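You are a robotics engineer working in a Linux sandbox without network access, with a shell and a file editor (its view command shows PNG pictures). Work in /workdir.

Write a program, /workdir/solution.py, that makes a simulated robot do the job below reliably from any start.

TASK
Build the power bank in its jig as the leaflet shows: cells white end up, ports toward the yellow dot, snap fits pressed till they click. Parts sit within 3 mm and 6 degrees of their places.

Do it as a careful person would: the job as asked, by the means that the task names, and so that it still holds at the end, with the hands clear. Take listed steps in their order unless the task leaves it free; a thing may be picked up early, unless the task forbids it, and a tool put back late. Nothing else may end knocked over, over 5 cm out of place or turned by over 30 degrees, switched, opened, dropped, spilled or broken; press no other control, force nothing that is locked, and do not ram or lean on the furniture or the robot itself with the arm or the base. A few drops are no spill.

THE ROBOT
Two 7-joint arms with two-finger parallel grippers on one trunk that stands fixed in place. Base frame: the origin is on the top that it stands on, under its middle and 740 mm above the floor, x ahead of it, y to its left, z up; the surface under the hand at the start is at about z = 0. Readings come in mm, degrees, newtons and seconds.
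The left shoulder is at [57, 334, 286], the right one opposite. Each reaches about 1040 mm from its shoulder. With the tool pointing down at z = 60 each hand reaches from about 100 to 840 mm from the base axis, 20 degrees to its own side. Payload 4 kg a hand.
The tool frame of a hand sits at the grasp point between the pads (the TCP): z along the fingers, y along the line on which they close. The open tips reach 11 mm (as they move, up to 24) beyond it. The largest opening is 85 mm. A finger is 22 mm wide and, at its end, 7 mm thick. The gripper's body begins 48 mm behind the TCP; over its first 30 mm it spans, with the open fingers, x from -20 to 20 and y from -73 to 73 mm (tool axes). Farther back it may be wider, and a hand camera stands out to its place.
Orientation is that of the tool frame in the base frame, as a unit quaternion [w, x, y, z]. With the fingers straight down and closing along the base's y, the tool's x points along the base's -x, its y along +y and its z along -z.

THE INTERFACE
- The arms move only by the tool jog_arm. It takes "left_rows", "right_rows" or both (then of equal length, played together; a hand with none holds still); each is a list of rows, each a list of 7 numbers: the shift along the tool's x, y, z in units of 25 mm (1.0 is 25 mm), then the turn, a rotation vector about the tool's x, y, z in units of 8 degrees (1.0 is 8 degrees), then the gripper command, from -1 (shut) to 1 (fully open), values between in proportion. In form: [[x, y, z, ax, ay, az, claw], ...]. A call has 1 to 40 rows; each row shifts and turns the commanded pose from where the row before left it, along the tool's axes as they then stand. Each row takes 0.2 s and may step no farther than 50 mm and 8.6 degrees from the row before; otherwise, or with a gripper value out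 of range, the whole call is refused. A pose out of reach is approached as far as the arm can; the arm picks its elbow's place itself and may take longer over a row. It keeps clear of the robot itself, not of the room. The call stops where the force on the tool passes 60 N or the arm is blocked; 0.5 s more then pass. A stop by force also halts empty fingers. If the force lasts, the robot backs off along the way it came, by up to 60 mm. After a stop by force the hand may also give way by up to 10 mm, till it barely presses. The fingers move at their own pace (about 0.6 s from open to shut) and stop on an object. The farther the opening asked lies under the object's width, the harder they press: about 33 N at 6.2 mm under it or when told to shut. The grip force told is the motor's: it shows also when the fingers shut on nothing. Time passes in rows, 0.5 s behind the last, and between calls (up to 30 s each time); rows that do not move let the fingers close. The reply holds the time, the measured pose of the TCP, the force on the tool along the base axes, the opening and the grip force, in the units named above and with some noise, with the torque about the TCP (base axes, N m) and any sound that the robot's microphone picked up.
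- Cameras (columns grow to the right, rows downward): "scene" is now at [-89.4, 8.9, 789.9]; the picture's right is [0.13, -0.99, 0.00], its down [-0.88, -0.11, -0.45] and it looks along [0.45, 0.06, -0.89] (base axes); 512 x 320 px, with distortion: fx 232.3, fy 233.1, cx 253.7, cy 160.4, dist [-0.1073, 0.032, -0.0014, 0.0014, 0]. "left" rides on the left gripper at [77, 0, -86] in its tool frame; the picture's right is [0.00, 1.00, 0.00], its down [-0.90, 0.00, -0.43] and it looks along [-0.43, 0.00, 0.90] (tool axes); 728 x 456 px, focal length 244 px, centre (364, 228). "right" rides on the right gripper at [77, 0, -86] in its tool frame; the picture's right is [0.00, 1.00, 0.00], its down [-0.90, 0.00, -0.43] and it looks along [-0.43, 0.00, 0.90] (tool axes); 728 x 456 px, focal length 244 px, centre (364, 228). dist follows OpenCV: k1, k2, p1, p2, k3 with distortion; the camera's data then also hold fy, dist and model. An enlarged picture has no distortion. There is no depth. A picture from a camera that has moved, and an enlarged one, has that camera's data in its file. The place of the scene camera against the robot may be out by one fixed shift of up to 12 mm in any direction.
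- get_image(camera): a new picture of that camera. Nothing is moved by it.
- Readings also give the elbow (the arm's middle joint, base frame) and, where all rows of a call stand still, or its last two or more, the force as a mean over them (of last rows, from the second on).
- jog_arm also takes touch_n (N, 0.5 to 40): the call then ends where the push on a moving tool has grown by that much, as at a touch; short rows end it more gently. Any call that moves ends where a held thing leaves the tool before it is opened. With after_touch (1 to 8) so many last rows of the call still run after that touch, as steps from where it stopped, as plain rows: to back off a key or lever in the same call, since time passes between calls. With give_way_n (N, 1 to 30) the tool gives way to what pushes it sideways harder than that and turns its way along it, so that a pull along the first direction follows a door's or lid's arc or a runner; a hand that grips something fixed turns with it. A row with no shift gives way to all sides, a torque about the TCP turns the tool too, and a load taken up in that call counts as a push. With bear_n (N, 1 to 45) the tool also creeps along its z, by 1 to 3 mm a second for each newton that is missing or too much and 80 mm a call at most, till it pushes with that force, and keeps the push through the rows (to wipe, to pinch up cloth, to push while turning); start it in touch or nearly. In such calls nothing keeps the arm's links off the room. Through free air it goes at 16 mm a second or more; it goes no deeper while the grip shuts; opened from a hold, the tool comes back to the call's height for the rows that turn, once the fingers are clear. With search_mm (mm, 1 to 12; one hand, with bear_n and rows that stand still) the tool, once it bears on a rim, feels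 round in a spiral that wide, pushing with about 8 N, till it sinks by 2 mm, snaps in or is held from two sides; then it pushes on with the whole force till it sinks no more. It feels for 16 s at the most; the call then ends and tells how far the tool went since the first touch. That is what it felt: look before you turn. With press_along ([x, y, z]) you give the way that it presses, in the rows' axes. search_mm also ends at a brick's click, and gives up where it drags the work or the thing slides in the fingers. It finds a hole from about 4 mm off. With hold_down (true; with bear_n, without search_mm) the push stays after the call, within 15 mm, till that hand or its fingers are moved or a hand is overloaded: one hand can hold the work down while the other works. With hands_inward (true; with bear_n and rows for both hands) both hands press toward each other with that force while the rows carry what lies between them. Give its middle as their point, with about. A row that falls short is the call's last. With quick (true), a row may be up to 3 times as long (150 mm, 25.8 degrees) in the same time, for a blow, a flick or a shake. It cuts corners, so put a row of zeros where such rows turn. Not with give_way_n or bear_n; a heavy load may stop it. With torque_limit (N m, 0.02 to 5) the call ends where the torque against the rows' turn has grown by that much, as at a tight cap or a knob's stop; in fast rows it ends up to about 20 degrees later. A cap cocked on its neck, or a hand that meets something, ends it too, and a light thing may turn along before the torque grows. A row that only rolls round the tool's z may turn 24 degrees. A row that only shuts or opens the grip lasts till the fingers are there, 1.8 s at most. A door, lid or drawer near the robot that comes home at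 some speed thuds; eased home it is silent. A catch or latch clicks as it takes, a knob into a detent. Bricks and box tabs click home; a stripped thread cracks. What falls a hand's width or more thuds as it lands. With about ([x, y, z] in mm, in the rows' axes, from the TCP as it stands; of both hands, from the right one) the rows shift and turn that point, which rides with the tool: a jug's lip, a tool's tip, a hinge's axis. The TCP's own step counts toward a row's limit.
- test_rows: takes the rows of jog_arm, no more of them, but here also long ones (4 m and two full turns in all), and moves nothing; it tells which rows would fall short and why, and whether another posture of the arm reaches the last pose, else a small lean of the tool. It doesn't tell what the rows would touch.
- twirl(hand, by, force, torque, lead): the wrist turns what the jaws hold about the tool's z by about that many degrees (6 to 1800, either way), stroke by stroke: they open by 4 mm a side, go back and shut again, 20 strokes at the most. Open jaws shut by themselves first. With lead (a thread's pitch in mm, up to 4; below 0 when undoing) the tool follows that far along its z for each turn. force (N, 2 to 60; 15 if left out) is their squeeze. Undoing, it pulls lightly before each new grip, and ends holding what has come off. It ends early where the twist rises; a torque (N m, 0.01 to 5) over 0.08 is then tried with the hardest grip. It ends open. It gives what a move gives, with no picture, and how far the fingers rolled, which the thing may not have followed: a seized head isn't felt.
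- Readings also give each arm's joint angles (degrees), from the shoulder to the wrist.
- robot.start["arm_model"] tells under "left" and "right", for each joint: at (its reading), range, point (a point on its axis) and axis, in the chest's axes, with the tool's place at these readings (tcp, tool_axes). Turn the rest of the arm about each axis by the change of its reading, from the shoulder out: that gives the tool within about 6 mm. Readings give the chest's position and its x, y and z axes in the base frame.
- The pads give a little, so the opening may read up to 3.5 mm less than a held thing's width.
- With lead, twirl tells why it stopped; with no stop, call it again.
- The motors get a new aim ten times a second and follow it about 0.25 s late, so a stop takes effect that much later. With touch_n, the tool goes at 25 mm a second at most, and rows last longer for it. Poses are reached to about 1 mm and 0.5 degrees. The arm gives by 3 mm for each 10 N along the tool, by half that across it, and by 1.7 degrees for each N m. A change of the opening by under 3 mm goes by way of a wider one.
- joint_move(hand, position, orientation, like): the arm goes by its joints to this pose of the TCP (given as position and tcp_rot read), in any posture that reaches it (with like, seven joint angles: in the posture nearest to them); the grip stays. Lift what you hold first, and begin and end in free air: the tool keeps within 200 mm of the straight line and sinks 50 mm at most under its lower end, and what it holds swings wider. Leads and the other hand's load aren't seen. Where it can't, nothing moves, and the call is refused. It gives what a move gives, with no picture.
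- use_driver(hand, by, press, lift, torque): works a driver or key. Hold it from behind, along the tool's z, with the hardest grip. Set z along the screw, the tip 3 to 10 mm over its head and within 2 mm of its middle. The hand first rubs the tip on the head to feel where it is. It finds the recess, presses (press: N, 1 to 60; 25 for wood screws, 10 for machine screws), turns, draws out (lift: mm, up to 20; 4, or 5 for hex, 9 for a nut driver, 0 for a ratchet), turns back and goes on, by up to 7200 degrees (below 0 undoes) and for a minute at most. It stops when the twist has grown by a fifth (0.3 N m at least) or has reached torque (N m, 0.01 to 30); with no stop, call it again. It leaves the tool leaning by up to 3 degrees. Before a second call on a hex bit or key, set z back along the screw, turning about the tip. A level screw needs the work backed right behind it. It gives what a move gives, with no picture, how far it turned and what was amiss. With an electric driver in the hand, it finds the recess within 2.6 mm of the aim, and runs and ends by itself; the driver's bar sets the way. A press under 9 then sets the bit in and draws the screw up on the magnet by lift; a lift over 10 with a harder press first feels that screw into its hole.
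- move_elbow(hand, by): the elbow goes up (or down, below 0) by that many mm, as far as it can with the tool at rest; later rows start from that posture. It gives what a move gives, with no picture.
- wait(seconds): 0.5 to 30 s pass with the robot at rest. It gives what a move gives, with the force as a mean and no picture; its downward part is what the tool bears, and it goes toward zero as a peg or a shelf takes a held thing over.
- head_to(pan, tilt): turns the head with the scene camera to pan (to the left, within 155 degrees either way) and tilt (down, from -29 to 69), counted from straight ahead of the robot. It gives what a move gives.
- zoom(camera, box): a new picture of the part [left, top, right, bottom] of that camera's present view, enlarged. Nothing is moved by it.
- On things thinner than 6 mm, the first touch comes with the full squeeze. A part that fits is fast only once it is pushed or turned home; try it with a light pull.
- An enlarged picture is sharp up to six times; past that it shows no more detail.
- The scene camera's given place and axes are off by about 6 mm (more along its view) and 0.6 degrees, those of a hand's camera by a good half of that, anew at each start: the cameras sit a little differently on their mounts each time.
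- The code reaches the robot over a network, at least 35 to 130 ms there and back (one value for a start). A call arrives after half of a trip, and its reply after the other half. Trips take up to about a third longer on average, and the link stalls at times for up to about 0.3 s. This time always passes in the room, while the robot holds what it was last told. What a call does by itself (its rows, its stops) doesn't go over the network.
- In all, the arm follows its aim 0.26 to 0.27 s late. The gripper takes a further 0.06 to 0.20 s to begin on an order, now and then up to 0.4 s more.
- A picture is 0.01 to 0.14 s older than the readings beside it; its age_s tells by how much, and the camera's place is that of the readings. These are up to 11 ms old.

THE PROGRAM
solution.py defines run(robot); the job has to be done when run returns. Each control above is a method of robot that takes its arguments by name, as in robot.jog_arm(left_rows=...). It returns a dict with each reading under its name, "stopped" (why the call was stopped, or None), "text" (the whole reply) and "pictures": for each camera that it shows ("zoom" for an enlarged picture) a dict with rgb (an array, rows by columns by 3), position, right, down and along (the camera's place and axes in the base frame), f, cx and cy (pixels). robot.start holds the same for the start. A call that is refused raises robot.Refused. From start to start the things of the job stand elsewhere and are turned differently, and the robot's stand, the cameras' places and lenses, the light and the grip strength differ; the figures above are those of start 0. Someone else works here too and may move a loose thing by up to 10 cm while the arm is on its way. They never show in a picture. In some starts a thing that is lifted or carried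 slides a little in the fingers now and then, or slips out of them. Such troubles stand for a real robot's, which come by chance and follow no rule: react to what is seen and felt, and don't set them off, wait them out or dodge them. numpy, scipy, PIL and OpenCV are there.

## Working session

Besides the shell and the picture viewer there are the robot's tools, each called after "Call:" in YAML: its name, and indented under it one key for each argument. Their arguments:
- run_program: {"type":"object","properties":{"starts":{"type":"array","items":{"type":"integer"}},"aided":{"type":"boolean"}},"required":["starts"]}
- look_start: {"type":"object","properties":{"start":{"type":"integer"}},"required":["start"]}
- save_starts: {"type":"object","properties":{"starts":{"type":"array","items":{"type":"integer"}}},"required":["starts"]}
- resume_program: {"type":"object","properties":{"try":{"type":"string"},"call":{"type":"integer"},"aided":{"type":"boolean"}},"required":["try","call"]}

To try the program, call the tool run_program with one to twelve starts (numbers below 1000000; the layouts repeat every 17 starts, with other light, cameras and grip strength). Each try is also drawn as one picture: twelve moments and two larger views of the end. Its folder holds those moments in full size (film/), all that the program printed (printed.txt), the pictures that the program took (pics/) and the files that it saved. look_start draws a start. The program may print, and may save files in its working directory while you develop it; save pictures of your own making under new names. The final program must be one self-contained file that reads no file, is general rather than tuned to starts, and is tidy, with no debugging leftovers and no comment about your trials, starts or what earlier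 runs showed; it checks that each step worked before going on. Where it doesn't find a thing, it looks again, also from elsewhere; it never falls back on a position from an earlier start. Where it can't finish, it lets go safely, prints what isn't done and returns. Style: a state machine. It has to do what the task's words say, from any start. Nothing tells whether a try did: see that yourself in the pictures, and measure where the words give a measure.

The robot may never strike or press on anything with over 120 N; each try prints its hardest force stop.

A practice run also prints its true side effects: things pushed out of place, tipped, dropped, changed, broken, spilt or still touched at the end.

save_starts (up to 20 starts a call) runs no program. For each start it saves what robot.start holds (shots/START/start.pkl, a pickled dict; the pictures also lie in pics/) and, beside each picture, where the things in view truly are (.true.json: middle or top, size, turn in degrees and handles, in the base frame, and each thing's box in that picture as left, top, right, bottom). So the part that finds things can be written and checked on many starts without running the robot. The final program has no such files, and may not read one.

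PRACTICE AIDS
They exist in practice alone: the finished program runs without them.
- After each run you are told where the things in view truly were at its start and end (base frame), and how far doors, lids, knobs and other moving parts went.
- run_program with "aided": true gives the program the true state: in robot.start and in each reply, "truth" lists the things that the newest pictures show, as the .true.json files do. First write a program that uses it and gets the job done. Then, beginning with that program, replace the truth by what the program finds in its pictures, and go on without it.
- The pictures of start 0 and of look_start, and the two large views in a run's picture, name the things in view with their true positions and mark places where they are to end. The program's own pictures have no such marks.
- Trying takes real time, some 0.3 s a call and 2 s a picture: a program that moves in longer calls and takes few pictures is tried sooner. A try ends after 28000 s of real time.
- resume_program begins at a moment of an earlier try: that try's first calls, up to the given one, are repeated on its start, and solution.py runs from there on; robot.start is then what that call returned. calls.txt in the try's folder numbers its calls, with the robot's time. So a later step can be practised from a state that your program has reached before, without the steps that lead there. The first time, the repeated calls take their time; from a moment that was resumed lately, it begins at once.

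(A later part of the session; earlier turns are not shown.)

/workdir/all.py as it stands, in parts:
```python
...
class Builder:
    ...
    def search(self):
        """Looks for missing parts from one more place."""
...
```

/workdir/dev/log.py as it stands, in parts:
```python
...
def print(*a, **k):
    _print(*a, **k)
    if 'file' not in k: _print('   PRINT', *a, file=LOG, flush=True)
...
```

```bash
cd /workdir; sed -n 108,136p runs/035_start127/log.txt | cut -c1-200; grep -n "view [0-9]*$" runs/035_start126/log.txt | awk -F: '$1>780' | head -14;  grep -n "measure case 6[27]" runs/035_start126/log.txt | cut -c1-60; cat src/c_models.py
```

```text
     #73 145.3 r joint n=0  [ 447.7 -144.9  127.2] w 28.2 F [-0.4  0.2  0.5]   ('Q', [25, 29, -1, 105, 0, 46, -26])
     #74 146.6 r joint n=0  [434.5 -75.3 127. ] w 28.2 F [ 0.  -0.1 -0.6]   ('Q', [34, 31, -1, 100, 1, 49, -34])
     #75 147.8 r joint n=0  [429.8 -20.1 127. ] w 28.2 F [-0.2 -0.1  0. ]   ('Q', [39, 34, -1, 94, 0, 52, -40])
     #77 148.8 r jog_a n=1  [429.8 -20.4 124.7] w 28.2 F [ 0.5  0.5 -0.2]   
   grasp right torch lens [422.7  25.    4.5] yaw 0.0 tilt 0.0 lvl 0.0 s 0.82 tool [429.65  25.01  29.2 ] yaw -180 lean -0 open 28 w 15.9 detours 1 cost 57
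EXAMINE bottom cap@17 t=149 real=230 cpu=24
     view 16
   update 2.8s   
     #80 154.0 r jog_a n=3  [431.5  25.5  73.6] w 28.2 F [-0.5 -0.3 -0.1]   
     view 17
   measure case 7 torch lens [422.7  25.    4.5] yaw 0.0 tilt 0.0 lvl 0.0 s 0.82 -> torch lens [422.   24.5   4.5] yaw 0.0 tilt 0.0 lvl 0.0 s 0.96 0.2s 
CHOOSE bottom cap@17 t=155 real=242 cpu=27
   grasp right torch lens [422.   24.5   4.5] yaw 0.0 tilt 0.0 lvl 0.0 s 0.96 tool [428.96  24.53  29.2 ] yaw -180 lean -0 open 28 w 15.9 detours 1 cost 16
TAKE bottom cap@17 t=155 real=243 cpu=29
     #83 158.0 r jog_a n=1  [429.9  25.1  74. ] w 28.2 F [ 0.1  0.  -0.1]   
     #84 159.1 r jog_a n=2  [429.1  24.7  40.2] w 28.2 F [ 0.6 -0.3  0.4]   
     #85 160.0 r joint n=0  [428.7  24.6  41.2] w 28.2 F [-0.3 -0.3  0.2]   ('Q', [43, 45, 0, 92, 0, 43, -44])
     #86 161.6 r jog_a n=5 {'touch_n': 5} [428.8  24.9  30. ] w 28.2 F [-0.6 -0.6 -0.6]   
     #87 163.1 r jog_a n=2  [429.2  25.3  32.8] w 0.0 F [ 0.5 -0.7  4.9]   
     #88 165.0 r jog_a n=2  [428.9  25.   32.9] w 27.9 F [-1.2  0.2 -0.2]   
   PRINT TAKE: the fingers did not shut on the torch lens
     #89 166.7 r jog_a n=5 {'touch_n': 8} [429.9  24.6  49.3] w 27.9 F [ 0.5  0.5 -0.1]   
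CHOOSE bottom cap@17 t=167 real=256 cpu=29
     #90 168.3 r jog_a n=2  [428.9  24.2 125.4] w 39.7 F [-0.4  0.3  0.2]   
     #91 172.3 r joint n=0  [343.1 180.8 127.8] w 39.7 F [-0.5  0.9 -0.1]   ('Q', [60, 46, -1, 70, 1, 64, 17])
   grasp right bottom cap [298.9 190.2   7. ] yaw 78.0 tilt 0.0 lvl 0.0 s 0.95 tool [298.93 190.23  25.29] yaw -102 lean -0 open 40 w 28.0 detours 0 cost 23
EXAMINE bottom cap@17 t=172 real=263 cpu=29
     view 18
   update 0.5s  
796:     view 75
799:     view 76
821:     view 77
836:     view 78
841:     view 79
860:     view 80
871:     view 81
874:     view 82
893:     view 83
904:     view 84
907:     view 85
926:     view 86
937:     view 87
942:     view 88
800:   measure case 62 charge board [ 240.1 -293.8    6.5] y
842:   measure case 67 charge board [ 235.9 -308.4    6.5] y
# ------------------------------------------------------------------ shapes

class Prism:
    """An upright prism with rounded corners; a hole is only its rims."""

    def __init__(self, length, width, z0, z1, x=0.0, y=0.0, r=0.0, hole=False, rims=(0, 1), bevel=0.0):
        self.z, self.hole, self.rims = (z0, z1), hole, rims
        self.rim_heights = (z0 + bevel, z1 - bevel)
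        self.middle, self.half = np.array([x, y]), np.array([length, width]) / 2
        points, normals = [], []
        core = self.half - r
        signs = np.array([(1, 1), (-1, 1), (-1, -1), (1, -1)])
        spacing = 2.5 if length > 40 else 1.2
        for k in range(4):
            for angle in (np.arange(r * 1.3 // 1) + 0.5) / max(r * 1.3 // 1, 1) if r > 1.6 else ():
                normal = np.array([np.cos((k + angle) * np.pi / 2), np.sin((k + angle) * np.pi / 2)])
                points.append(signs[k] * core + r * normal)
                normals.append(normal)
            a, b = signs[k] * core, signs[(k + 1) % 4] * core
            normal = (signs[k] + signs[(k + 1) % 4]) / 2
            count = int(np.linalg.norm(b - a) / spacing)
            for t in (np.arange(count) + 0.5) / max(count, 1):
                points.append(a + t * (b - a) + r * normal)
                normals.append(normal)
        self.outline = np.reshape(points, (-1, 2)) + self.middle
        self.normals = np.reshape(normals, (-1, 2))
        angles = np.arange(16) * np.pi / 8 if r > 1.6 else np.arange(4) * np.pi / 2
        sides = np.c_[np.cos(angles), np.sin(angles)]
        self.core, self.r = signs * core + self.middle, r
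        self.planes = np.r_[np.c_[sides, 0 * angles], [[0, 0, 1], [0, 0, -1]]]
        self.offsets = np.r_[(sides @ self.core.T).max(1) + r, z1 - bevel, -z0 - bevel]
        ring = (self.core[:, None] + r * sides).reshape(-1, 2)
        ring = cv2.convexHull(ring.astype(np.float32))[:, 0] if r > 1.6 else signs * self.half + self.middle
        self.corners = np.array([(*p, z) for z in self.z for p in ring])

    def surface(self):
        """Points on its sides and its top, a few mm apart."""
        ring = np.r_[self.outline[::2], self.corners[:, :2]]
        heights = np.linspace(*self.z, int((self.z[1] - self.z[0]) / 12) + 2)
        across = [np.linspace(-h, h, int(h / 4) + 3)[1:-1] for h in self.half - 0.3 * self.r]
        inner = list(product(*across)) + self.middle
        return np.array([(*p, z) for z in heights for p in ring] + [(*p, self.z[1]) for p in inner])

    def edges(self, eye):
        """Points and directions of the edges that face the eye."""
        facing = ((eye[:2] - self.outline) * self.normals).sum(1) > 0
        along = np.c_[-self.normals[:, 1], self.normals[:, 0], np.zeros(len(facing))]
        points, directions = [np.zeros((0, 3))], [np.zeros((0, 3))]
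        for rim in self.rims:
            seen = (eye[2] > self.z[1] if rim else eye[2] < self.z[0]) | (facing & (not self.hole))
            points.append(np.c_[self.outline, np.full(len(seen), self.rim_heights[rim])][seen])
            directions.append(along[seen])
        heights = np.arange(self.z[0] + 1.5, self.z[1] - 1, 1.5)
        if not self.hole and len(heights):
            for corner in self._tangent_corners(eye):
                points.append(np.c_[np.tile(corner, (len(heights), 1)), heights])
                directions.append(np.tile([0.0, 0, 1], (len(heights), 1)))
        return np.concatenate(points), np.concatenate(directions)

    def _tangent_corners(self, eye):
        away = self.core - eye[:2]
        distance = np.linalg.norm(away, axis=1)
        if np.all(abs(eye[:2] - self.middle) < self.half + 1):
            return []
        base = heading(self.middle - eye[:2])
        found = []
        for side in (1, -1):
            angles = side * wrap(heading(away.T) - base) + np.degrees(np.arcsin(np.minimum(self.r / distance, 1)))
            k = angles.argmax()
            normal = np.radians(base + side * (angles[k] + 90))
            found.append(self.core[k] + self.r * np.array([np.cos(normal), np.sin(normal)]))
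        return found

    def hides(self, points, eye, margin):
        """Which points lie behind the prism, grown by margin, as seen from the eye."""
        start = points @ self.planes.T - self.offsets - margin
        slope = (eye - points) @ self.planes.T
        t = -start / np.where(abs(slope) < 1e-9, 1e-9, slope)
        enter = np.where(slope < -1e-9, t, 0).max(1)
        leave = np.where(slope < -1e-9, 1, t).min(1)
        return np.maximum(enter, 0) < leave


def disc(diameter, z0, z1, x=0.0, y=0.0, **options):
    return Prism(diameter, diameter, z0, z1, x, y, diameter / 2, **options)


class Easel:
    """A sheet that leans back from its foot at x = 0."""
    hole, width, height, lean, depth = False, 420.0, 265.0, 0.52, 195.0

    def __init__(self):
        section = [(0, 0), (self.lean * self.height, self.height), (self.depth, self.height), (self.depth, 0)]
        self.corners = np.array([(x, y, z) for x, z in section for y in (-self.width / 2, self.width / 2)])

    def surface(self):
        heights, half = np.linspace(0, self.height, 34), self.width / 2
        return np.array([(self.lean * z, y, z) for z in heights for y in np.linspace(-half, half, 36)]
                        + [(x, y, z) for z in heights[::2] for y in (-half, half)
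                           for x in np.arange(self.lean * z, self.depth, 14)])


UPRIGHT, OVERTURNED, ON_END = np.eye(4), turn("x", 180), turn("y", 90)
ON_SIDE = turn("x", 90)
ROLLED = (OVERTURNED, ON_SIDE, inv(ON_SIDE))
ON_PEGS = (turn("x", 159), turn("x", -159))


@dataclass(eq=False)
class Kind:
    """A kind of thing.  Its origin is the middle of its underside, x points to the ports."""
    name: str
    colours: tuple
    prisms: list
    symmetry: int = 180        # the turn after which it looks the same; 0 if it is round
    glossy: bool = False       # whether it may mirror the mat or the light
    spots: tuple = ()          # (x, y, z, colours) on its top or underside: what tells it from a like thing
    tumbled: tuple = ()        # the ways it can lie other than upright
    grip: tuple = ()           # x, height of the finger tips and width where it is held
    press: tuple = ()          # x, height and opening of the finger tips that press it, and their force
    snaps: bool = False
    seat: float = 0.0          # height of its underside over the jig's plate when built in
    entry: float = 0.0         # how far over its seat it first meets what it goes on
    places: tuple = (0.0,)     # where along the jig it belongs

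    def __post_init__(self):
        self.solids = [p for p in self.prisms if not p.hole]
        self.corners = np.concatenate([p.corners for p in self.solids])
        self.surface = np.concatenate([p.surface() for p in self.solids])
        self.size = np.ptp(self.corners, axis=0)
        self.middle = np.array([0, 0, self.size[2] / 2])
        self.long, self.small = self.size[0] > 40, self.size.max() < 40

    def lengthwise(self, T):
        """The direction along which a thing of this kind lies at pose T."""
        return T[:3, 0 if self.long or abs(T[2, 2]) > 0.7 else 2]

    def resembles(self, other):
        return bool(set(self.colours) & set(other.colours))


PITCH = 20.4
POCKETS = tuple(PITCH * (k - 2.5) for k in range(6))
PORTS, SWITCH, LAMP = (42.0, 20.0), -8.0, -40.0
PLATE_TOP = 12.0
GROUND, PALE = ("mat", "shadow"), ("white", "steel")
DARK = tuple(colour for colour in COLOURS if colour != "white")

JIG = Kind("jig", ("slate", "steel", "white"), [
    Prism(182, 68, 0, PLATE_TOP, r=3),
    disc(10, PLATE_TOP, PLATE_TOP, 60, 27, hole=True),
    *[disc(6, PLATE_TOP, 12.6, x, y, hole=True) for x in (-84, 84) for y in (-26, 26)],
    *[Prism(10, 40, PLATE_TOP, 17, x, r=1) for x in (-70.5, 70.5)],
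    *[Prism(20, 5.5, PLATE_TOP, 16, x, y, r=1) for x in (-55.5, 55.5) for y in (-17.2, 17.2)],
], symmetry=360, spots=((60, 27, PLATE_TOP, ("yellow",)),))

LEAFLET = Kind("leaflet", PALE, [Easel()], symmetry=360)
PILLAR = Kind("pillar of the robot", PALE, [disc(110, 0, 330)], symmetry=0)
PILLARS = ((57, 334), (57, -334), (-15, 0))
CELL_RACK = Kind("cell rack", ("wood", "orange"), [Prism(200, 36, 0, 22, r=3)])
STOPPER_STAND = Kind("stopper stand", ("wood", "orange"), [Prism(76, 28, 0, 10, r=3)])
BOARD_REST = Kind("board rest", ("slate",), [Prism(106, 28, 0, 3), *[Prism(8, 28, 3, 12, x) for x in (-49, 49)]])

BOTTOM_CAP = Kind("bottom cap", PALE, [
    Prism(129.6, 27.9, 0, 7, r=3), Prism(125.2, 22.9, 7, 10, r=1),
    *[disc(5, 10, 14, x, rims=(0,)) for x in (-41, 41)],
], spots=tuple((x, 0, z, ("white",)) for x in (-20, -8, 8, 20) for z in (0, 10)), tumbled=ON_PEGS + ROLLED,
    grip=(0, 1.5, 28), press=(0, 10, 0, 24), snaps=True, entry=5)

BLACK_HOLDER = Kind("black cell holder", ("black",), [
    Prism(125, 22.9, 0, 25, r=2), *[disc(19.9, 25, 25, x, hole=True, rims=(1,)) for x in POCKETS],
], tumbled=ROLLED, grip=(0, 3, 22.9), press=(0, 25, 8, 18), snaps=True, seat=10.2, entry=4)

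CELL = Kind("cell", ("purple",), [
    disc(18.3, 0, 65, bevel=1.2), disc(13.2, 65, 65, hole=True, rims=(1,)), disc(7.4, 65, 66, rims=(1,)),
], symmetry=0, spots=tuple((x, y, 65, ("white",)) for x, y in ((5.2, 0), (-5.2, 0), (0, 5.2), (0, -5.2))),
    tumbled=(OVERTURNED, ON_END), grip=(0, 30, 18.3), seat=15, entry=20, places=POCKETS)

RED_HOLDER = Kind("red cell holder", ("red",), [
    Prism(124.5, 23, 0, 14, r=1), *[disc(3.3, 14, 18.5, x, rims=(0,)) for x in (-56, 56)],
    *[disc(20, 0, 0, x, hole=True, rims=(0,)) for x in POCKETS],
], tumbled=ON_PEGS + ROLLED, grip=(0, 2, 23), press=(0, 14, 0, 20), seat=71.1, entry=10)

BOARD = Kind("charge board", ("green", "teal"), [
    Prism(121.9, 20.9, 0, 1.6), *[Prism(14.3, 7, 1.6, 13, x) for x in PORTS],
    Prism(8, 8, 1.6, 5.6, SWITCH), Prism(8, 8, 1.6, 5.6, -21, r=1), disc(8, 1.6, 5.6, LAMP),
    *[disc(4.3, 0, 1.6, x, hole=True) for x in (-56, 56)],
], symmetry=360, glossy=True, spots=((LAMP, 0, 5, ("yellow",)),), tumbled=(turn("x", 132), turn("x", -132)),
    grip=(31, 4, 7), press=(20, 13, 0, 12), snaps=True, seat=85.2, entry=4.5)

REFLECTOR = Kind("torch reflector", PALE + ("black",), [
    disc(14.8, 0, 11), disc(11.5, 11, 11, hole=True, rims=(1,)), disc(8.4, 0, 0, hole=True, rims=(0,)),
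], symmetry=0, glossy=True, tumbled=(OVERTURNED, ON_END),
    spots=tuple((x, y, z, PALE) for x, y in ((6, 0), (-6, 0), (0, 6), (0, -6)) for z in (0, 11)),
    grip=(0, 2, 14.8), press=(0, 11, 0, 10), snaps=True, seat=86.8, entry=4, places=(LAMP,))

SLEEVE = Kind("sleeve", ("teal",), [
    Prism(129.6, 27.7, 0, 92, r=3), Prism(126.4, 24, 0, 92, r=1, hole=True),
], tumbled=(ON_SIDE,), grip=(0, 56, 28), press=(0, 92, 19, 20), snaps=True, seat=7.2, entry=91)

TOP_CAP = Kind("top cap", PALE, [
    Prism(129.6, 27.9, 3, 10, r=3.5), Prism(125, 23, 0, 3, r=1), Prism(120.6, 18.8, 0, 0, hole=True, rims=(0,)),
    *[Prism(12.5, 4.6, 0, 10, x, hole=True) for x in PORTS],
    disc(12.4, 10, 10, SWITCH, hole=True, rims=(1,)), disc(16.4, 10, 10, LAMP, hole=True, rims=(1,)),
], symmetry=360, tumbled=ROLLED,
    spots=tuple((x, y, z, colours) for z in (0, 10) for x, y, colours in
                ((20, 0, DARK), (42, 0, DARK), (LAMP, 0, DARK), (-21, 0, ("white",)), (42, 6, ("white",)))),
    grip=(0, 4, 27.9), press=(6, 10, 0, 20), snaps=True, seat=96.1, entry=3)

LENS = Kind("torch lens", ("yellow",), [disc(15.9, 0, 9, bevel=0.9)], symmetry=0, tumbled=(ON_END,),
            grip=(0, 4.8, 15.9), press=(0, 9, 0, 12), snaps=True, seat=101.9, entry=4.2, places=(LAMP,))

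BUTTON = Kind("button", ("orange",), [disc(11.9, 0, 9, bevel=0.9)], symmetry=0, tumbled=(ON_END,),
              grip=(0, 4.8, 11.9), press=(0, 9, 0, 12), snaps=True, seat=101.9, entry=4.2, places=(SWITCH,))

STOPPER = Kind("dust stopper", ("black",), [
    Prism(15.8, 9.1, 6, 14, r=1, bevel=0.9), Prism(12, 4.2, 0, 6, r=0.5),
], tumbled=(OVERTURNED, ON_SIDE, ON_END),
    grip=(0, 7, 9.1), press=(0, 14, 0, 12), snaps=True, seat=100.1, entry=6, places=PORTS)

LEAFLET_STEPS = (BOTTOM_CAP, BLACK_HOLDER, CELL, RED_HOLDER, BOARD, REFLECTOR, SLEEVE, TOP_CAP,
                 LENS, BUTTON, STOPPER)
LATE_PARTS = LEAFLET_STEPS[3:]
HOUSING = (BOTTOM_CAP, SLEEVE, TOP_CAP)      # all later parts rest on these
POWER_BANK = Kind("power bank", (), [Prism(130, 28, 0, 106), Prism(100, 16, 106, 114)])
DULL_PARTS = (REFLECTOR, STOPPER)      # a patch of shadow may be taken for one of these
FIXTURES = (CELL_RACK, STOPPER_STAND, BOARD_REST)

# Things that may hide others come first; those that look alike go together.
SEARCH_ORDER = ((CELL_RACK,), (CELL,), (SLEEVE,), (BOARD,), (RED_HOLDER,), (BLACK_HOLDER,), (TOP_CAP, BOTTOM_CAP),
                (STOPPER_STAND,), (BOARD_REST,), (LENS,), (BUTTON,), DULL_PARTS)


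@dataclass(eq=False)
class Thing:
    kind: Kind
    pose: np.ndarray
    score: float = 1.0         # how well the pictures bear it out
    examined: bool = False     # whether its pose was measured from close by, or given to it by the hand

    @property
    def middle(self):
        return apply(self.pose, self.kind.middle)

    @property
    def corners(self):
        return apply(self.pose, self.kind.corners)

    @property
    def surface(self):
        return apply(self.pose, self.kind.surface)

    @property
    def level(self):
        return max(self.corners[:, 2].min(), 0.0)

    @property
    def top(self):
        return self.corners[:, 2].max()

    @property
    def upright(self):
        return self.pose[2, 2] > 0.9

    def distance_to(self, other):
        """The gap between two things as seen from above; a mm or two where one lies over the other."""
        return float(cKDTree(other.surface[:, :2]).query(self.surface[:, :2])[0].min())

    def hidden_share(self, eye, others):
        """The share of it that taller things hide from an eye."""
        corners, hidden = self.corners, False
        for other in others:
            if other.kind is not LEAFLET and other.top > corners[:, 2].max() + 10:
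                points, local_eye = apply(inv(other.pose), corners), apply(inv(other.pose), eye)
                hidden = hidden | other.kind.solids[0].hides(points, local_eye, 1.0)
        return float(np.mean(hidden))

    def overlaps(self, other):
        """Whether two sightings are so near that they must be of one thing."""
        reach = 12 if self.upright and other.upright else 0.4 * self.kind.size.max() + 6
        offset = apply(inv(self.pose), other.middle) - self.kind.middle
        if self.kind.long:
            return abs(offset[0]) < 0.7 * self.kind.size[0] and np.linalg.norm(offset[1:]) < 20
        return np.linalg.norm(offset[:2] if self.upright else offset) < reach


def finger_reach(opening):
    """How far the finger tips stand out past the TCP."""
    return float(np.interp(opening, [0, 9, 17, 25, 35, 42, 64, 85],
                           [23.8, 24.4, 24.4, 24.0, 23.3, 22.1, 17.9, 10.8]))


def hand_boxes(opening):
    """The hand in its tool frame, as rows of x0, x1, y0, y1, z0, z1."""
    tip, y = finger_reach(opening), opening / 2
    finger = [(-11, 11, y, y + 7, tip - 38, tip), (-11, 11, y, y + 14, tip - 42, tip - 6.5),
              (-16, 16, y, y + 20, tip - 46, tip - 35), (-18, 18, y, y + 33, -60, tip - 40),
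              (-20, 20, min(y, 12), min(y + 45, 73), -60, tip - 58)]
    body = [(-20, 20, -73, 73, -100, -48), (-40, 40, -42, 42, -220, -98), (-57, -20, -16, 16, -125, -83),
            (60, 101, -15, 15, -130, -82), (30, 82, -48, 48, -180, -134), (-52, 52, -52, 52, -360, -220)]
    return np.array(finger + [(a, b, -d, -c, e, f) for a, b, c, d, e, f in finger] + body, float)


def hand_prisms(opening):
    """What of the hand its own camera sees."""
    return [Prism(b - a, d - c, e, f, (a + b) / 2, (c + d) / 2)
            for a, b, c, d, e, f in hand_boxes(opening)[:11]]
```

```bash
cd /workdir; f() { sed 's/stopped in row \([0-9]*\) ([a-z]* hand): the force on the tool changed.*/TOUCH \1/; s/  */ /g; s/ real=.*//; s/ yaw 0.0 tilt 0.0//g; s/tilt 0.0 lvl 0.0 //g' | cut -c1-230; }; n=$(grep -n "REFUSED" runs/035_start122/log.txt | head -1 | cut -d: -f1); sed -n "$((n-14)),$((n+16))p" runs/035_start122/log.txt | f; echo -----; n=$(grep -n "stops 2.6" runs/035_start123/log.txt | head -1 | cut -d: -f1); sed -n "$((n-26)),$((n+14))p" runs/035_start123/log.txt | grep -v "view\|Q" | f; cat dev/drop.py
```

```text
 view 74
 measure case 67 dust stopper [377.1 20.8 7. ] yaw 28.0 s 0.75 -> dust stopper [375.4 24. 4.6] yaw -65.1 tilt 90.0 lvl 0.0 s 0.88 0.7s 
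CHOOSE dust stopper@1 t=833
 grasp right dust stopper [375.4 24. 4.6] yaw -65.1 tilt 90.0 lvl 0.0 s 0.88 tool [383.56 6.39 24.81] yaw -65 lean 50 open 28 w 15.8 detours 1 cost 236
TAKE dust stopper@1 t=833
 #598 835.1 r jog_a n=2 [398.9 -26.2 53.7] w 28.0 F [0.4 0.3 0.4] 
 #599 836.1 r jog_a n=2 [388. -2.8 32.2] w 28.0 F [ 0.5 -0.2 0.1] 
 #600 837.0 r joint n=0 [387.2 -1.6 32.9] w 28.0 F [ 0.3 -0.7 0.3] ('Q', [10, 55, -6, 107, -62, 51, 155])
 #601 838.6 r jog_a n=5 {'touch_n': 5} [384. 6.7 25. ] w 28.0 F [-0.3 0.1 -0.7] 
 #602 839.8 r jog_a n=2 [384. 6.7 25. ] w 15.7 F [0.2 0.1 0. ] 
 #603 841.0 r jog_a n=3 {'touch_n': 8} [383.9 6.6 38.9] w 15.7 F [-0.2 -0.2 0.6] 
CARRY dust stopper@1 t=841
DETOUR dust stopper@1 t=841
 #604 843.3 r jog_a n=1 [382.9 4.7 64.6] w 15.7 F [0. 0.3 0.4] 
 REFUSED joint_move right at [382.9 4.7 64.6] [11.0, 50.0, -7.0, 108.0, -61.0, 52.0, 151.0] {'position': [450.2, -67.66, 60.83], 'orientation': [-0.17, 0.81, -0.47, -0.3], 'like': [10.46, 49.82, 0.0, 96.11, -44.93, 59.06, -37.99]}
 PRINT DETOUR: joint_move was refused: it found no way there; nothing moved
 #605 844.8 r jog_a n=4 {'touch_n': 8} [384.2 6.7 83.8] w 15.7 F [ 0.1 0.1 -0.2] 
CARRY dust stopper@1 t=845
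DETOUR dust stopper@1 t=845
 #606 847.3 r jog_a n=1 [384.1 6.7 83.5] w 15.7 F [ 0.8 -0.5 -0.4] 
 REFUSED joint_move right at [384.1 6.7 83.5] [11.0, 48.0, -7.0, 108.0, -60.0, 54.0, 148.0] {'position': [450.2, -92.66, 60.89], 'orientation': [-0.17, 0.81, -0.47, -0.3], 'like': [7.6, 49.51, 0.0, 96.95, -43.45, 59.78, -36.23]} j
 PRINT DETOUR: joint_move was refused: it found no way there; nothing moved
 #607 849.0 r jog_a n=5 {'touch_n': 8} [382.9 6.1 102.9] w 15.7 F [ 0. 0.5 -0.4] 
CARRY dust stopper@1 t=849
DETOUR dust stopper@1 t=849
 #608 851.8 r jog_a n=1 [382.9 6. 102.9] w 15.7 F [-0.2 -0.7 0.1] 
 #609 853.3 r joint n=0 [333.2 -5.6 103.4] w 15.7 F [0.5 0.4 0. ] ('Q', [19, 43, -3, 107, -48, 59, 132])
 #610 854.3 r joint n=0 [313.1 -14.8 67.1] w 15.7 F [1.3 0.5 1.6] ('Q', [24, 46, 1, 107, -46, 59, 130])
 #611 856.6 r joint n=0 [265.7 -66.7 67.3] w 15.7 F [ 0.9 0. -0.8] ('Q', [34, 43, 1, 105, -23, 62, 102])
 #612 858.4 r joint n=0 [ 269.6 -104.5 67.6] w 15.7 F [ 0.1 -0.4 0.5] ('Q', [42, 42, 0, 104, -6, 64, 82])
 #613 861.0 r joint n=0 [ 348.2 -110.6 82.2] w 15.7 F [ 0.2 0.9 -0.9] ('Q', [57, 44, -1, 101, 27, 65, 45])
-----
 #601 901.2 r jog_a n=2 [ 564. -321.4 40.5] w 20.9 F [-0.3 0.4 0.2] 
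 #603 903.7 r jog_a n=5 {'touch_n': 5} [ 562.9 -315.7 30.4] w 20.9 F [ 0.6 -0.5 0.8] 
 #604 905.2 r jog_a n=2 [ 562.9 -315.8 30.4] w 9.0 F [1.1 1.1 0.3] 
 #605 906.4 r jog_a n=3 {'touch_n': 8} [ 563.8 -316.8 44.8] w 9.0 F [0.7 0.3 0.2] 
CARRY dust stopper@1 t=906
 #606 907.8 r jog_a n=3 [ 563.4 -315.6 151.3] w 9.0 F [ 0.9 -0.3 0. ] 
 #615 918.7 r jog_a n=1 [381.2 -44.7 164.1] w 9.0 F [-0.1 0.4 -1.4] 
 held case 69 dust stopper moved [-0.84 0.04 0. ] [-0. -0. 0.01] support 0.97 n 31 0.1s
 goal [380.02 -50.12 112.1 ] tool z 142.10
INSERT dust stopper@1 t=920
 #618 920.9 r jog_a n=1 [381.4 -43.3 164.5] w 9.0 F [-0.4 -0.3 -0.3] 
 #620 923.0 r jog_a n=3 {'touch_n': 4} [380.3 -44.2 150.8] w 9.0 F [-0.3 -0.4 -0.3] 
 #622 925.7 r jog_a n=10 {'touch_n': 3} [380.3 -43.4 146.2] w 9.0 F [ 0.1 -1.3 0.1] TOUCH 6
 #623 928.0 r jog_a n=8 {'bear_n': 7, 'give_way_n': 1} [380. -45.2 144.7] w 9.0 F [-0.9 3.1 4.6] 
 PRINT INSERT: the dust stopper stops 2.6 mm short of its seat
 #625 930.3 r jog_a n=4 {'touch_n': 8} [380. -45.2 161.9] w 9.0 F [ 0.6 0.2 -0.4] 
CARRY dust stopper@1 t=930
 #626 931.2 r jog_a n=1 [379.9 -45.7 179. ] w 9.0 F [ 0.1 -0.3 -1.1] 
 #629 933.1 r jog_a n=1 [380.3 -42.5 162.8] w 9.0 F [ 0.1 -0.6 0.2] 
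 held case 70 dust stopper moved [-0.12 0. -0. ] [-0. -0. -0.01] support 0.97 n 31 0.1s
 goal [380.02 -50.12 112.1 ] tool z 142.03
INSERT dust stopper@1 t=934
 #632 935.4 r jog_a n=1 [380.3 -42.5 163.1] w 9.0 F [-0.4 -1.2 0.7] 
 #633 936.7 r jog_a n=3 {'touch_n': 4} [379.8 -42.7 151. ] w 9.0 F [ 0.5 -0.4 0.3] 
 #634 938.4 r jog_a n=10 {'touch_n': 3} [379.8 -42.2 147.9] w 9.0 F [ 0.5 -0.2 1.4] TOUCH 5
 #635 940.8 r jog_a n=9 {'bear_n': 7, 'give_way_n': 1} [379.6 -45.2 144.8] w 9.0 F [-0.4 3. 6.6] 

PLAN = {}; EX = []; H = {'flip': None, 'target': None}
KINDS = {k.name: k for k in LEAFLET_STEPS}
def prepare(robot):
    PLAN.update({k: list(v) for k, v in PLANS.get(tuple(robot.start['left_position']), {}).items()}); CUR['cap'] = PLAN.pop('cap', [1900])[0]
    EX.extend(PLAN.pop('exercise', [])); H['ex'] = bool(EX); H['rng'] = np.random.default_rng(int(abs(robot.start['left_position'][0]) * 10))
    L('PLAN', PLAN, EX)
def _flip(t): return Thing(t.kind, t.pose @ shift(*t.kind.middle) @ turn('x', 180) @ shift(*-t.kind.middle), t.score, t.examined)
_m = measure
def measure(thing, views, others, fallen=False):
    b = H['b']; k = thing.kind
    if k is b.kind and CUR['state'] == 'examine' and PLAN.get(k.name, [0])[:1] == ['flip'] and thing.overlaps(b.grasp.thing):
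        PLAN[k.name].pop(0); H['flip'] = k; H['others'] = [t.middle for t in b.bench.parts(k) if t.score > .7]; L('DEV FLIP', k.name)
    if H['flip'] is not k or not thing.overlaps(b.grasp.thing): return _m(thing, views, others, fallen)
    if k in (LENS, BUTTON):
        r = _m(thing, views, others, fallen); return _flip(r) if r.upright else r
    return _flip(_m(_flip(thing) if thing.examined else thing, views, others, fallen))
_init = Builder.__init__
def _init2(self, robot):
    _init(self, robot); H['b'] = self
    if EX: self.steps = [KINDS[n] for n, _ in EX]; PLAN[EX[0][0]] = [EX[0][1]]; L('EXERCISE', EX[0])
Builder.__init__ = _init2
_next = Builder.next_things
def _next2(self):
    for things in _next(self):
        if H.get('others') and things and things[0].kind is self.kind and len(self.kind.places) > 1:
            things = [t for t in things if not t.upright and self.kind is CELL or all(np.linalg.norm(t.middle[:2] - p[:2]) > 12 for p in H['others'])]
        yield things
Builder.next_things = _next2
_detour = Builder.detour
def _detour2(self):
    r = _detour(self)
    if H['flip'] is self.grasp.thing.kind and self.bench.loose[-1].upright:
        self.bench.fallen.add(H['flip']); H['flip'] = None; self.budget = 100; self.visited = []; L('DEV FLIPPED')
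    return r
Builder.detour = _detour2
def _next_exercise(self, word):
    L('EXERCISE', word, EX.pop(0), 't=%.0f' % self.arms[0].readings['time']); self.steps.pop(0); H['others'] = H['flip'] = None
    self.bench.fallen.clear(); self.bench.rejected.clear(); self.budget, self.jams, self.lookouts, self.visited = 100, 0, [], []
    if EX: PLAN.clear(); PLAN[EX[0][0]] = [EX[0][1]]; L('EXERCISE', EX[0])
_choose = Builder.choose
def _choose2(self):
    if H['ex'] and EX and self.budget < 55: _next_exercise(self, 'FAILED')
    return _choose(self)
Builder.choose = _choose2
_advance = Builder.advance
def _advance2(self): H['others'] = None; return _advance(self)
Builder.advance = _advance2
_carry = Builder.carry
def _carry2(self):
    arm, kind, rng = self.arm, self.grasp.thing.kind, H['rng']
    mode = (PLAN.get(kind.name) or [None])[0]
    if kind is not self.kind or self.grasp.detours or H['flip']: return _carry(self)
    if isinstance(mode, tuple):
        PLAN[kind.name].pop(0); height, deg = mode; self.seat = None; self.check_hold()
        for n, place in enumerate(islice(self.planner.resting_places(replace(self.grasp, detours=2), self.held), 60)):
            a = rng.uniform(0, 6.28) if not kind.long else rng.choice([0, np.pi]) + rng.uniform(-.3, .3); d = deg * (1 - n / 70)
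            tool = place @ inv(self.held) @ twist([0, 0, 0, d * np.cos(a), d * np.sin(a), 0]); tool[2, 3] += height
            way = arm.reaches(tool) and off_the_mat(tool, 40) and self.route(arm, tool)
            if way: break
        else: L('DEV no drop pose'); return State.CARRY
        L('DEV DROP', kind.name, mode, 'deg %.0f' % d); H['others'] = [t.middle for t in self.bench.parts(kind) if t.score > .7]
        _travel(self, arm, tool, way); arm.jog([[0] * 6 + [float(np.clip((self.grasp.width + 20) / 42.5 - 1, -1, 1))]] * 4)
        arm.opening = self.grasp.width + 20; arm.rise(25); arm.set_fingers(0)
        raise Trouble('DEV drop')
    if not H['ex']: return _carry(self)
    self.check_hold(); arm.rise(30); self.look_in_hand(); self.grasp.detours = 1
    r = self.detour(); _next_exercise(self, 'DONE'); return r
Builder.carry = _carry2
_travel = Builder.travel
def _drop_travel(self, arm, goal, poses=None):
    if CUR['state'] != 'carry' or self.held is None or not PLAN.get(self.grasp.thing.kind.name) or H['flip']: return _travel(self, arm, goal, poses)
    kind = self.grasp.thing.kind; mode = PLAN[kind.name].pop(0)
    if not isinstance(mode, float): return _travel(self, arm, goal, poses)
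    L('DEV DROP', kind.name, mode); wide = float(np.clip((self.grasp.width + 14) / 42.5 - 1, -1, 1))
    rows = arm.rows(poses); k = int(mode * len(rows))
    arm.jog((rows[:k] + [r[:6] + [wide] for r in rows[k:k + 2]] + [[0] * 6 + [wide]] * 3)[:40])
    arm.lose_aim(); arm.opening = self.grasp.width + 14; arm.rise(25); arm.set_fingers(0)
    raise Trouble('DEV drop')
Builder.travel = _drop_travel
```

```bash
cd /workdir; f() { sed 's/stopped in row \([0-9]*\) ([a-z]* hand): the force on the tool changed.*/TOUCH \1/; s/  */ /g; s/ real=.*//; s/ yaw 0.0 tilt 0.0//g; s/tilt 0.0 lvl 0.0 //g' | cut -c1-170; }; awk '/CHOOSE torch refl/{f=1} /ADVANCE button/{f=0} f' runs/035_start121/log.txt | grep -v "^     #\|view\|^CHOOSE\|^EXAM\|^TAKE\|update" | f | head -90
```

```text
 grasp left torch reflector [ 63.8 -89.2 7.4] yaw 64.0 tilt 90.0 lvl 0.0 s 0.62 tool [ 69.78 -92.1 27.33] yaw -206 lean -30 open 23 w 11.0 detours 2 cost 484
 measure case 42 torch reflector [ 63.8 -89.2 7.4] yaw 64.0 tilt 90.0 lvl 0.0 s 0.62 -> torch reflector [ 67.2 -87.7 5.5] lvl 0.0 s 0.41 0.4s 
 PRINT The torch reflector is not where it was seen.
 + torch reflector [ 65.3 -86. 7.4] yaw 20.0 tilt 90.0 lvl 0.0 s 0.65 
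 - torch reflector [ 63.8 -89.2 7.4] yaw 64.0 tilt 90.0 lvl 0.0 s 0.62
 grasp left torch reflector [ 65.3 -86. 7.4] yaw 20.0 tilt 90.0 lvl 0.0 s 0.65 tool [ 81.11 -80.19 24.81] yaw 20 lean 50 open 27 w 14.8 detours 1 cost 230
 measure case 45 torch reflector [ 65.3 -86. 7.4] yaw 20.0 tilt 90.0 lvl 0.0 s 0.65 -> torch reflector [ 67.4 -87.9 5.5] lvl 0.0 s 0.68 0.2s 
 grasp left torch reflector [ 67.4 -87.9 5.5] lvl 0.0 s 0.80 tool [ 74.05 -87.95 28.13] yaw -180 lean -30 open 27 w 14.8 detours 0 cost 61
 measure case 47 torch reflector [ 67.4 -87.9 5.5] lvl 0.0 s 0.70 -> torch reflector [ 67.6 -87.9 5.5] lvl 0.0 s 0.48 0.4s 
 grasp left torch reflector [ 67.6 -87.9 5.5] lvl 0.0 s 0.80 tool [ 74.32 -87.86 28.13] yaw -180 lean -30 open 27 w 14.8 detours 0 cost 21
CARRY torch reflector@7 t=677
 held case 48 torch reflector moved [ 0.27 0.01 -0. ] [ 0. 0. -0.] support 0.97 n 70 0.1s
 goal [329.88 39.93 98.8 ] tool z 127.65
INSERT torch reflector@7 t=685
ADVANCE torch reflector@7 t=692
 grasp left sleeve [540. 400. 46.] yaw 180.0 s 0.80 tool [540. 400. 79.79] yaw -180 lean -0 open 40 w 28.0 detours 0 cost -5
 measure case 50 sleeve [540. 400. 46.] yaw 180.0 s 0.80 -> sleeve [539.1 400.2 46. ] yaw -0.1 s 0.70 0.6s 
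 grasp left sleeve [539.1 400.2 46. ] yaw -0.1 s 0.80 tool [539.08 400.2 79.79] yaw -180 lean -0 open 40 w 28.0 detours 0 cost -45
CARRY sleeve@6 t=715
 held case 51 sleeve moved [ 0.27 -0.04 0.35] [-0. 0.19 -0.2 ] support 0.94 n 294 1.2s
 goal [329.92 79.93 19.2 ] tool z 97.95
INSERT sleeve@6 t=727
PRESS sleeve@6 t=743
 press home z 135.50 ['snap']
ADVANCE sleeve@6 t=750
 grasp right top cap [ 331.8 -305. 5. ] yaw -46.4 s 0.99 tool [ 331.45 -304.7 29.83] yaw -226 lean -15 open 40 w 27.9 detours 0 cost 65
 measure case 53 top cap [ 331.8 -305. 5. ] yaw -46.4 s 0.99 -> top cap [ 293.8 -293.2 5. ] yaw 134.0 s -0.03 2.7s 
 PRINT The top cap is not where it was seen.
 + top cap [ 256.1 -255. 5. ] yaw -45.0 s 0.94
 + dust stopper [381.7 14.4 4.6] yaw 2.0 tilt 90.0 lvl 0.0 s 0.74 
 - top cap [ 331.8 -305. 5. ] yaw -46.4 s 0.99
 - dust stopper [381.6 11.5 7. ] yaw 144.0 s 0.70
 grasp right top cap [ 256.1 -255. 5. ] yaw -45.0 s 0.94 tool [ 260.57 -259.48 30.11] yaw -225 lean -30 open 40 w 27.9 detours 0 cost 64
 measure case 56 top cap [ 256.1 -255. 5. ] yaw -45.0 s 0.94 -> top cap [ 258.7 -257.5 5. ] yaw -45.7 s 0.89 0.6s 
 measure case 57 board rest [ 204.5 -136.3 6. ] yaw 90.0 s 0.85 -> board rest [ 204.2 -137.2 6. ] yaw 90.3 s 0.33 0.3s 
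 grasp right top cap [ 258.7 -257.5 5. ] yaw -45.7 s 0.89 tool [ 263.19 -262.07 30.11] yaw -226 lean -30 open 40 w 27.9 detours 0 cost 27
CARRY top cap@5 t=793
 held case 58 top cap moved [-0.47 -0.04 0.88] [ 0. -0.28 0.11] support 0.96 n 257 1.5s
 goal [329.92 79.93 108.1 ] tool z 139.06
INSERT top cap@5 t=805
PRESS top cap@5 t=813
 press home z 141.90 ['snap']
ADVANCE top cap@5 t=821
 grasp right torch lens [450.8 -36.9 4.5] lvl 0.0 s 0.82 tool [450.77 -36.94 29.2 ] yaw -135 lean -0 open 28 w 15.9 detours 0 cost -12
 measure case 60 torch lens [450.8 -36.9 4.5] lvl 0.0 s 0.82 -> torch lens [451. -35.3 4.5] lvl 0.0 s 0.96 0.1s 
 grasp right torch lens [451. -35.3 4.5] lvl 0.0 s 0.96 tool [450.96 -35.33 29.2 ] yaw -135 lean -0 open 28 w 15.9 detours 0 cost -60
CARRY torch lens@4 t=836
 held case 61 torch lens moved [-0.14 0.03 0. ] [ 0. -0. 0.] support 1.00 n 44 0.0s
 goal [329.88 39.93 113.9 ] tool z 143.20
INSERT torch lens@4 t=843
ADVANCE torch lens@4 t=850
 grasp right button [164.6 -36.5 4.5] lvl 0.0 s 0.78 tool [164.56 -36.55 29.2 ] yaw -90 lean -0 open 24 w 11.9 detours 0 cost 20
 measure case 63 button [164.6 -36.5 4.5] lvl 0.0 s 0.78 -> button [165.3 -35.6 4.5] lvl 0.0 s 0.93 0.1s 
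 grasp right button [165.3 -35.6 4.5] lvl 0.0 s 0.93 tool [165.26 -35.59 29.2 ] yaw -90 lean -0 open 24 w 11.9 detours 0 cost -31
CARRY button@3 t=866
 PRINT CARRY: stopped in row 1 (right hand): the held thing left the tool; the commanded pose is now the measured one
INSPECT button@3 t=876
 measure case 64 button [329.9 71.9 118.4] yaw 89.9 tilt 0.0 lvl 113.9 s 1.00 -> button [296.6 -38.7 5.9] yaw 160.3 tilt 90.0 lvl 0.0 s 0.52 0.9s 
 measure case 65 stopper stand [274.9 -74.3 5. ] yaw 90.0 s 0.91 -> stopper stand [275.2 -75.3 5. ] yaw 90.2 s 0.70 0.2s 
 grasp right button [296.6 -38.7 5.9] yaw 160.3 tilt 90.0 lvl 0.0 s 0.80 tool [296.93 -38.7 33.82] yaw -0 lean -15 open 26 w 14.2 detours 2 cost 625
 - button [296.6 -38.7 5.9] yaw 160.3 tilt 90.0 lvl 0.0 s 0.80
 PRINT The button is not where it was seen.
SEARCH button@3 t=896
SEARCH button@3 t=902
 + button [151.3 123. 4.5] lvl 0.0 s 0.77 
 grasp right button [151.3 123. 4.5] lvl 0.0 s 0.77 tool [151.3 122.97 29.2 ] yaw -90 lean -0 open 24 w 11.9 detours 0 cost 100
 measure case 71 button [151.3 123. 4.5] lvl 0.0 s 0.77 -> button [152.5 123.8 5.9] yaw -159.1 tilt 90.0 lvl 0.0 s 0.83 1.1s 
 grasp right button [152.5 123.8 5.9] yaw -159.1 tilt 90.0 lvl 0.0 s 0.83 tool [152.22 123.71 27.12] yaw -159 lean -15 open 24 w 11.9 detours 2 cost 446
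 measure case 73 button [152.5 123.8 5.9] yaw -159.1 tilt 90.0 lvl 0.0 s 0.83 -> button [152. 123.6 5.9] yaw -165.2 tilt 90.0 lvl 0.0 s 0.91 1.0s 
 grasp right button [152. 123.6 5.9] yaw -165.2 tilt 90.0 lvl 0.0 s 0.91 tool [151.73 123.47 27.12] yaw -165 lean -15 open 24 w 11.9 detours 2 cost 401
CARRY button@3 t=933
DETOUR button@3 t=933
 grasp right button [415. -75. 5.9] yaw -120.0 tilt 90.0 lvl 0.0 s 0.80 tool [415. -75. 25.1] yaw -120 lean -0 open 24 w 11.9 detours 2 cost 392
 measure case 75 button [415. -75. 5.9] yaw -120.0 tilt 90.0 lvl 0.0 s 0.80 -> button [414.7 -75.2 5.9] yaw -120.4 tilt 90.0 lvl 0.0 s 0.88 1.2s 
 grasp right button [414.7 -75.2 5.9] yaw -120.4 tilt 90.0 lvl 0.0 s 0.88 tool [414.72 -75.23 25.1 ] yaw -120 lean -0 open 24 w 11.9 detours 2 cost 348
CARRY button@3 t=973
DETOUR button@3 t=973
 grasp right button [ 415. -125. 5.9] yaw -60.0 tilt 90.0 lvl 0.0 s 0.80 tool [ 422.33 -137.69 24.81] yaw -60 lean 50 open 24 w 11.9 detours 1 cost 206
 measure case 77 button [ 415. -125. 5.9] yaw -60.0 tilt 90.0 lvl 0.0 s 0.80 -> button [ 415.4 -124.9 5.9] yaw -59.8 tilt 90.0 lvl 0.0 s 0.90 0.9s 
 grasp right button [ 415.4 -124.9 5.9] yaw -59.8 tilt 90.0 lvl 0.0 s 0.90 tool [ 422.78 -137.58 24.81] yaw -60 lean 50 open 24 w 11.9 detours 1 cost 160
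CARRY button@3 t=1009
DETOUR button@3 t=1009
 grasp right button [ 415. -175. 4.5] yaw -90.0 s 0.80 tool [ 415. -175. 29.2] yaw -135 lean 0 open 24 w 11.9 detours 0 cost 0
 measure case 79 button [ 415. -175. 4.5] yaw -90.0 s 0.80 -> button [ 413.9 -171.5 4.5] lvl 0.0 s 0.92 1.0s 
 grasp right button [ 413.9 -171.5 4.5] lvl 0.0 s 0.92 tool [ 413.85 -171.46 29.2 ] yaw -135 lean -0 open 24 w 11.9 detours 0 cost -47
CARRY button@3 t=1044
 held case 80 button moved [-0.09 -0.01 0. ] [-0. 0. -0.] support 1.00 n 33 0.1s
 goal [329.91 71.93 113.9 ] tool z 142.60
INSERT button@3 t=1054
PRESS button@3 t=1062
```

```bash
cd /workdir; f() { sed 's/stopped in row \([0-9]*\) ([a-z]* hand): the force on the tool changed.*/TOUCH \1/; s/  */ /g; s/ real=.*//; s/ yaw 0.0 tilt 0.0//g; s/tilt 0.0 lvl 0.0 //g; s/: the held thing left.*/ LEFT/' | cut -c1-170; }; awk '/CHOOSE charge/{exit} {print}' runs/035_start126/log.txt | grep "^CARRY\|left the tool\|^   grasp\|held case\|^DETOUR\|^HAND\|HEARD" | grep -v PRINT | f | awk '/^ grasp/{g=$0;next} {if(g){print g; g=""}; print}'; python3 - <<'E'
import re,glob
for f in glob.glob('/workdir/runs/03[45]_*/log.txt'):
    last={}
    for l in open(f):
        m=re.search(r' ([lr]) joint n=0 +\[([^\]]*)\].*\(\'Q\', (\[.*\])\)',l)
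        if m:
            q=eval(m[3]);s=m[1]
            if s in last and max(abs(a-b) for a,b in zip(q,last[s]))>165: print(f[14:27],last[s][6],q[6],m[2].split()[2],end=' | ')
            last[s]=q
E
```

```text
 grasp left bottom cap [154.2 163.3 7. ] yaw 119.4 s 0.87 tool [153.93 163.67 27.33] yaw -241 lean -15 open 40 w 28.0 detours 0 cost 8
CARRY bottom cap@17 t=111
 #59 115.7 l joint n=0 [363.3 -56.4 184.8] w 0.0 F [-0.1 -0.1 -0.3] HEARD thud stopped (left hand) LEFT
 grasp left bottom cap [366.8 -48.5 20.2] yaw 81.7 tilt 170.8 lvl 11.6 s 0.86 tool [362.37 -78.74 36.84] yaw 82 lean -2 open 41 w 28.7 detours 3 cost 630
CARRY bottom cap@17 t=147
HAND_OVER bottom cap@17 t=147
 held case 9 bottom cap moved [-0.39 -0.34 0.01] [-0. -0.07 0.37] support 0.82 n 141 0.7s
 held case 10 bottom cap moved [-2.84 -0.03 5.08] [-0. -0.87 0.25] support 0.96 n 100 0.4s
CARRY bottom cap@17 t=190
DETOUR bottom cap@17 t=190
 grasp right bottom cap [ 542.4 -450.3 7. ] yaw -0.3 s 0.81 tool [ 542.39 -450.35 25.29] yaw -180 lean -0 open 40 w 28.0 detours 0 cost -47
CARRY bottom cap@17 t=226
 held case 13 bottom cap moved [ 0.21 -0.39 0.41] [-0. -0.03 0.14] support 0.97 n 252 0.7s
 #152 246.0 r jog_a n=2 [380. -70. 38.5] w 37.0 F [ 0.3 0.8 -0.5] HEARD snap 
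 grasp left black cell holder [ 221.3 -113. 12.5] yaw 167.3 s 0.88 tool [ 221.28 -112.99 27.11] yaw -193 lean -0 open 35 w 22.9 detours 0 cost -32
CARRY black cell holder@16 t=289
 #180 291.4 l joint n=0 [ 222. -113. 86.3] w 0.0 F [ 1.3 -1. 0. ] stopped (left hand) LEFT
 grasp left black cell holder [ 222.6 -111.9 12.5] yaw 167.1 s 0.97 tool [ 222.65 -111.9 27.11] yaw -13 lean -0 open 35 w 22.9 detours 0 cost -35
CARRY black cell holder@16 t=326
 held case 19 black cell holder moved [-0.12 0.45 0.21] [-0. -0.16 -0.15] support 0.96 n 424 1.4s
 #213 342.3 l jog_a n=9 {'touch_n': 3} [380. -68.8 50.5] w 23.3 F [ 1. -0.2 -1.1] HEARD snap TOUCH 8
 grasp left cell [431.9 -28.4 33. ] lvl 0.0 s 0.92 tool [431.87 -28.43 54.33] yaw -248 lean -0 open 30 w 18.3 detours 0 cost -45
CARRY cell@15 t=366
 held case 22 cell moved [ 0.33 0.39 -0.28] [0. 0.07 0. ] support 0.99 n 122 0.5s
 grasp left cell [434.6 290.3 33. ] lvl 0.0 s 0.85 tool [434.58 290.3 54.33] yaw -202 lean -0 open 30 w 18.3 detours 0 cost -36
CARRY cell@14 t=406
 held case 25 cell moved [-0.08 0.3 -0.04] [ 0. -0.02 -0. ] support 0.98 n 126 0.5s
 grasp left cell [459.7 138.4 37.4] lvl 4.4 s 0.92 tool [459.73 138.44 58.76] yaw -225 lean -0 open 30 w 18.3 detours 0 cost -51
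CARRY cell@13 t=446
 held case 29 cell moved [-0.2 0.37 0.15] [-0. 0.01 -0. ] support 0.98 n 125 0.5s
 grasp left cell [382.9 135.9 33. ] lvl 0.0 s 0.93 tool [382.9 135.86 54.34] yaw -225 lean -0 open 30 w 18.3 detours 0 cost -48
CARRY cell@12 t=484
 held case 32 cell moved [ 0.14 0.29 -0.03] [-0. 0.12 0. ] support 0.97 n 124 0.5s
 grasp left cell [294.9 125.3 33. ] lvl 0.0 s 0.90 tool [294.92 125.3 54.33] yaw -248 lean -0 open 30 w 18.3 detours 0 cost -40
CARRY cell@11 t=528
 #351 529.3 l jog_a n=2 [296.3 124.9 111.2] w 0.0 F [0.5 0.6 0.3] stopped in row 2 (left hand) LEFT
 grasp left cell [297.9 241.9 33. ] lvl 0.0 s 1.06 tool [297.94 241.89 54.34] yaw -225 lean -0 open 30 w 18.3 detours 0 cost -44
CARRY cell@11 t=558
 #377 562.4 l joint n=0 [357.1 43.7 179.4] w 0.0 F [0.6 0. 0.4] HEARD thud ('Q', [43, 22, -2, 104, 1, 54, 33])
 #378 563.3 l joint n=0 [357. 43. 179.5] w 0.0 F [ 0.8 -0.7 -0.6] stopped (left hand) LEFT
 grasp left cell [357.5 57.7 33. ] lvl 0.0 s 1.03 tool [357.53 57.7 54.33] yaw -248 lean -0 open 30 w 18.3 detours 0 cost -57
CARRY cell@11 t=590
 held case 41 cell moved [ 0.05 0.28 -0.29] [-0. 0.26 0. ] support 0.98 n 123 0.6s
 grasp left cell [283.6 167.1 9.1] yaw 128.2 tilt 90.0 lvl 0.0 s 0.80 tool [283.4 167.38 27.05] yaw -232 lean -15 open 30 w 18.3 detours 2 cost 397
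CARRY cell@10 t=628
DETOUR cell@10 t=628
 grasp left cell [364.6 148.8 9.1] yaw 59.8 tilt 90.0 lvl 0.0 s 0.89 tool [374.28 165.51 24.77] yaw 60 lean 50 open 30 w 18.3 detours 1 cost 166
CARRY cell@10 t=668
DETOUR cell@10 t=668
 grasp left cell [390. 198.5 33. ] yaw 90.0 s 1.05 tool [390.03 198.48 54.34] yaw -225 lean -0 open 30 w 18.3 detours 0 cost -53
CARRY cell@10 t=708
 held case 48 cell moved [0.03 0.26 0.08] [ 0. 0.14 -0. ] support 0.89 n 125 0.6s
 grasp left red cell holder [246.1 -15.9 9.2] yaw 157.6 s 0.98 tool [246.1 -15.87 26.1 ] yaw -202 lean -0 open 35 w 23.0 detours 0 cost -44
CARRY red cell holder@9 t=749
 #517 755.6 l joint n=0 [349.1 -62.6 151.4] w 0.2 F [1.1 0.8 0.2] HEARD thud stopped (left hand) LEFT
 grasp left red cell holder [291.2 14.8 11.5] yaw 121.0 tilt 90.0 lvl 0.0 s 0.92 tool [306.59 -10.97 25.02] yaw -239 lean -0 open 30 w 18.5 detours 2 cost 367
CARRY red cell holder@9 t=797
HAND_OVER red cell holder@9 t=797
 held case 57 red cell holder moved [-0.28 -0.73 -0.32] [-0. 0.24 -0.1 ] support 0.89 n 80 0.3s
CARRY red cell holder@9 t=831
DETOUR red cell holder@9 t=831
 grasp right red cell holder [189.3 51.6 9.2] yaw -90.3 s 0.87 tool [189.3 51.56 26.1 ] yaw -90 lean -0 open 35 w 23.0 detours 0 cost -44
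CARRY red cell holder@9 t=864
 held case 60 red cell holder moved [ 0.33 -0.45 2.32] [0. 0.25 0.12] support 0.85 n 130 0.5s
035_start127/ 116 -163 291.7 | 035_start127/ -163 144 291.5 | 035_start127/ 57 -146 291.9 | 035_start127/ -146 144 291. | 035_start127/ 121 -80 293.6 | 035_start127/ 120 -157 291.8 | 035_start127/ -157 163 291.2 | 035_start121/ -33 154 129.3 | 034_start130/ -105 134 340. | 035_start125/ 118 -52 139.5 | 035_start126/ 105 -155 292.6 | 035_start126/ -155 164 292. | 035_start126/ 62 -162 291.1 | 035_start126/ -162 149 290.8 | 035_start126/ 106 -78 293.2 | 035_start124/ -131 113 339.7 | 035_start128/ -142 27 128.2 | 035_start123/ 130 -70 313.2 | 035_start123/ -70 124 290.9 | 034_start132/ -156 45 155.9 | 034_start132/ -134 100 340.3 | 
```

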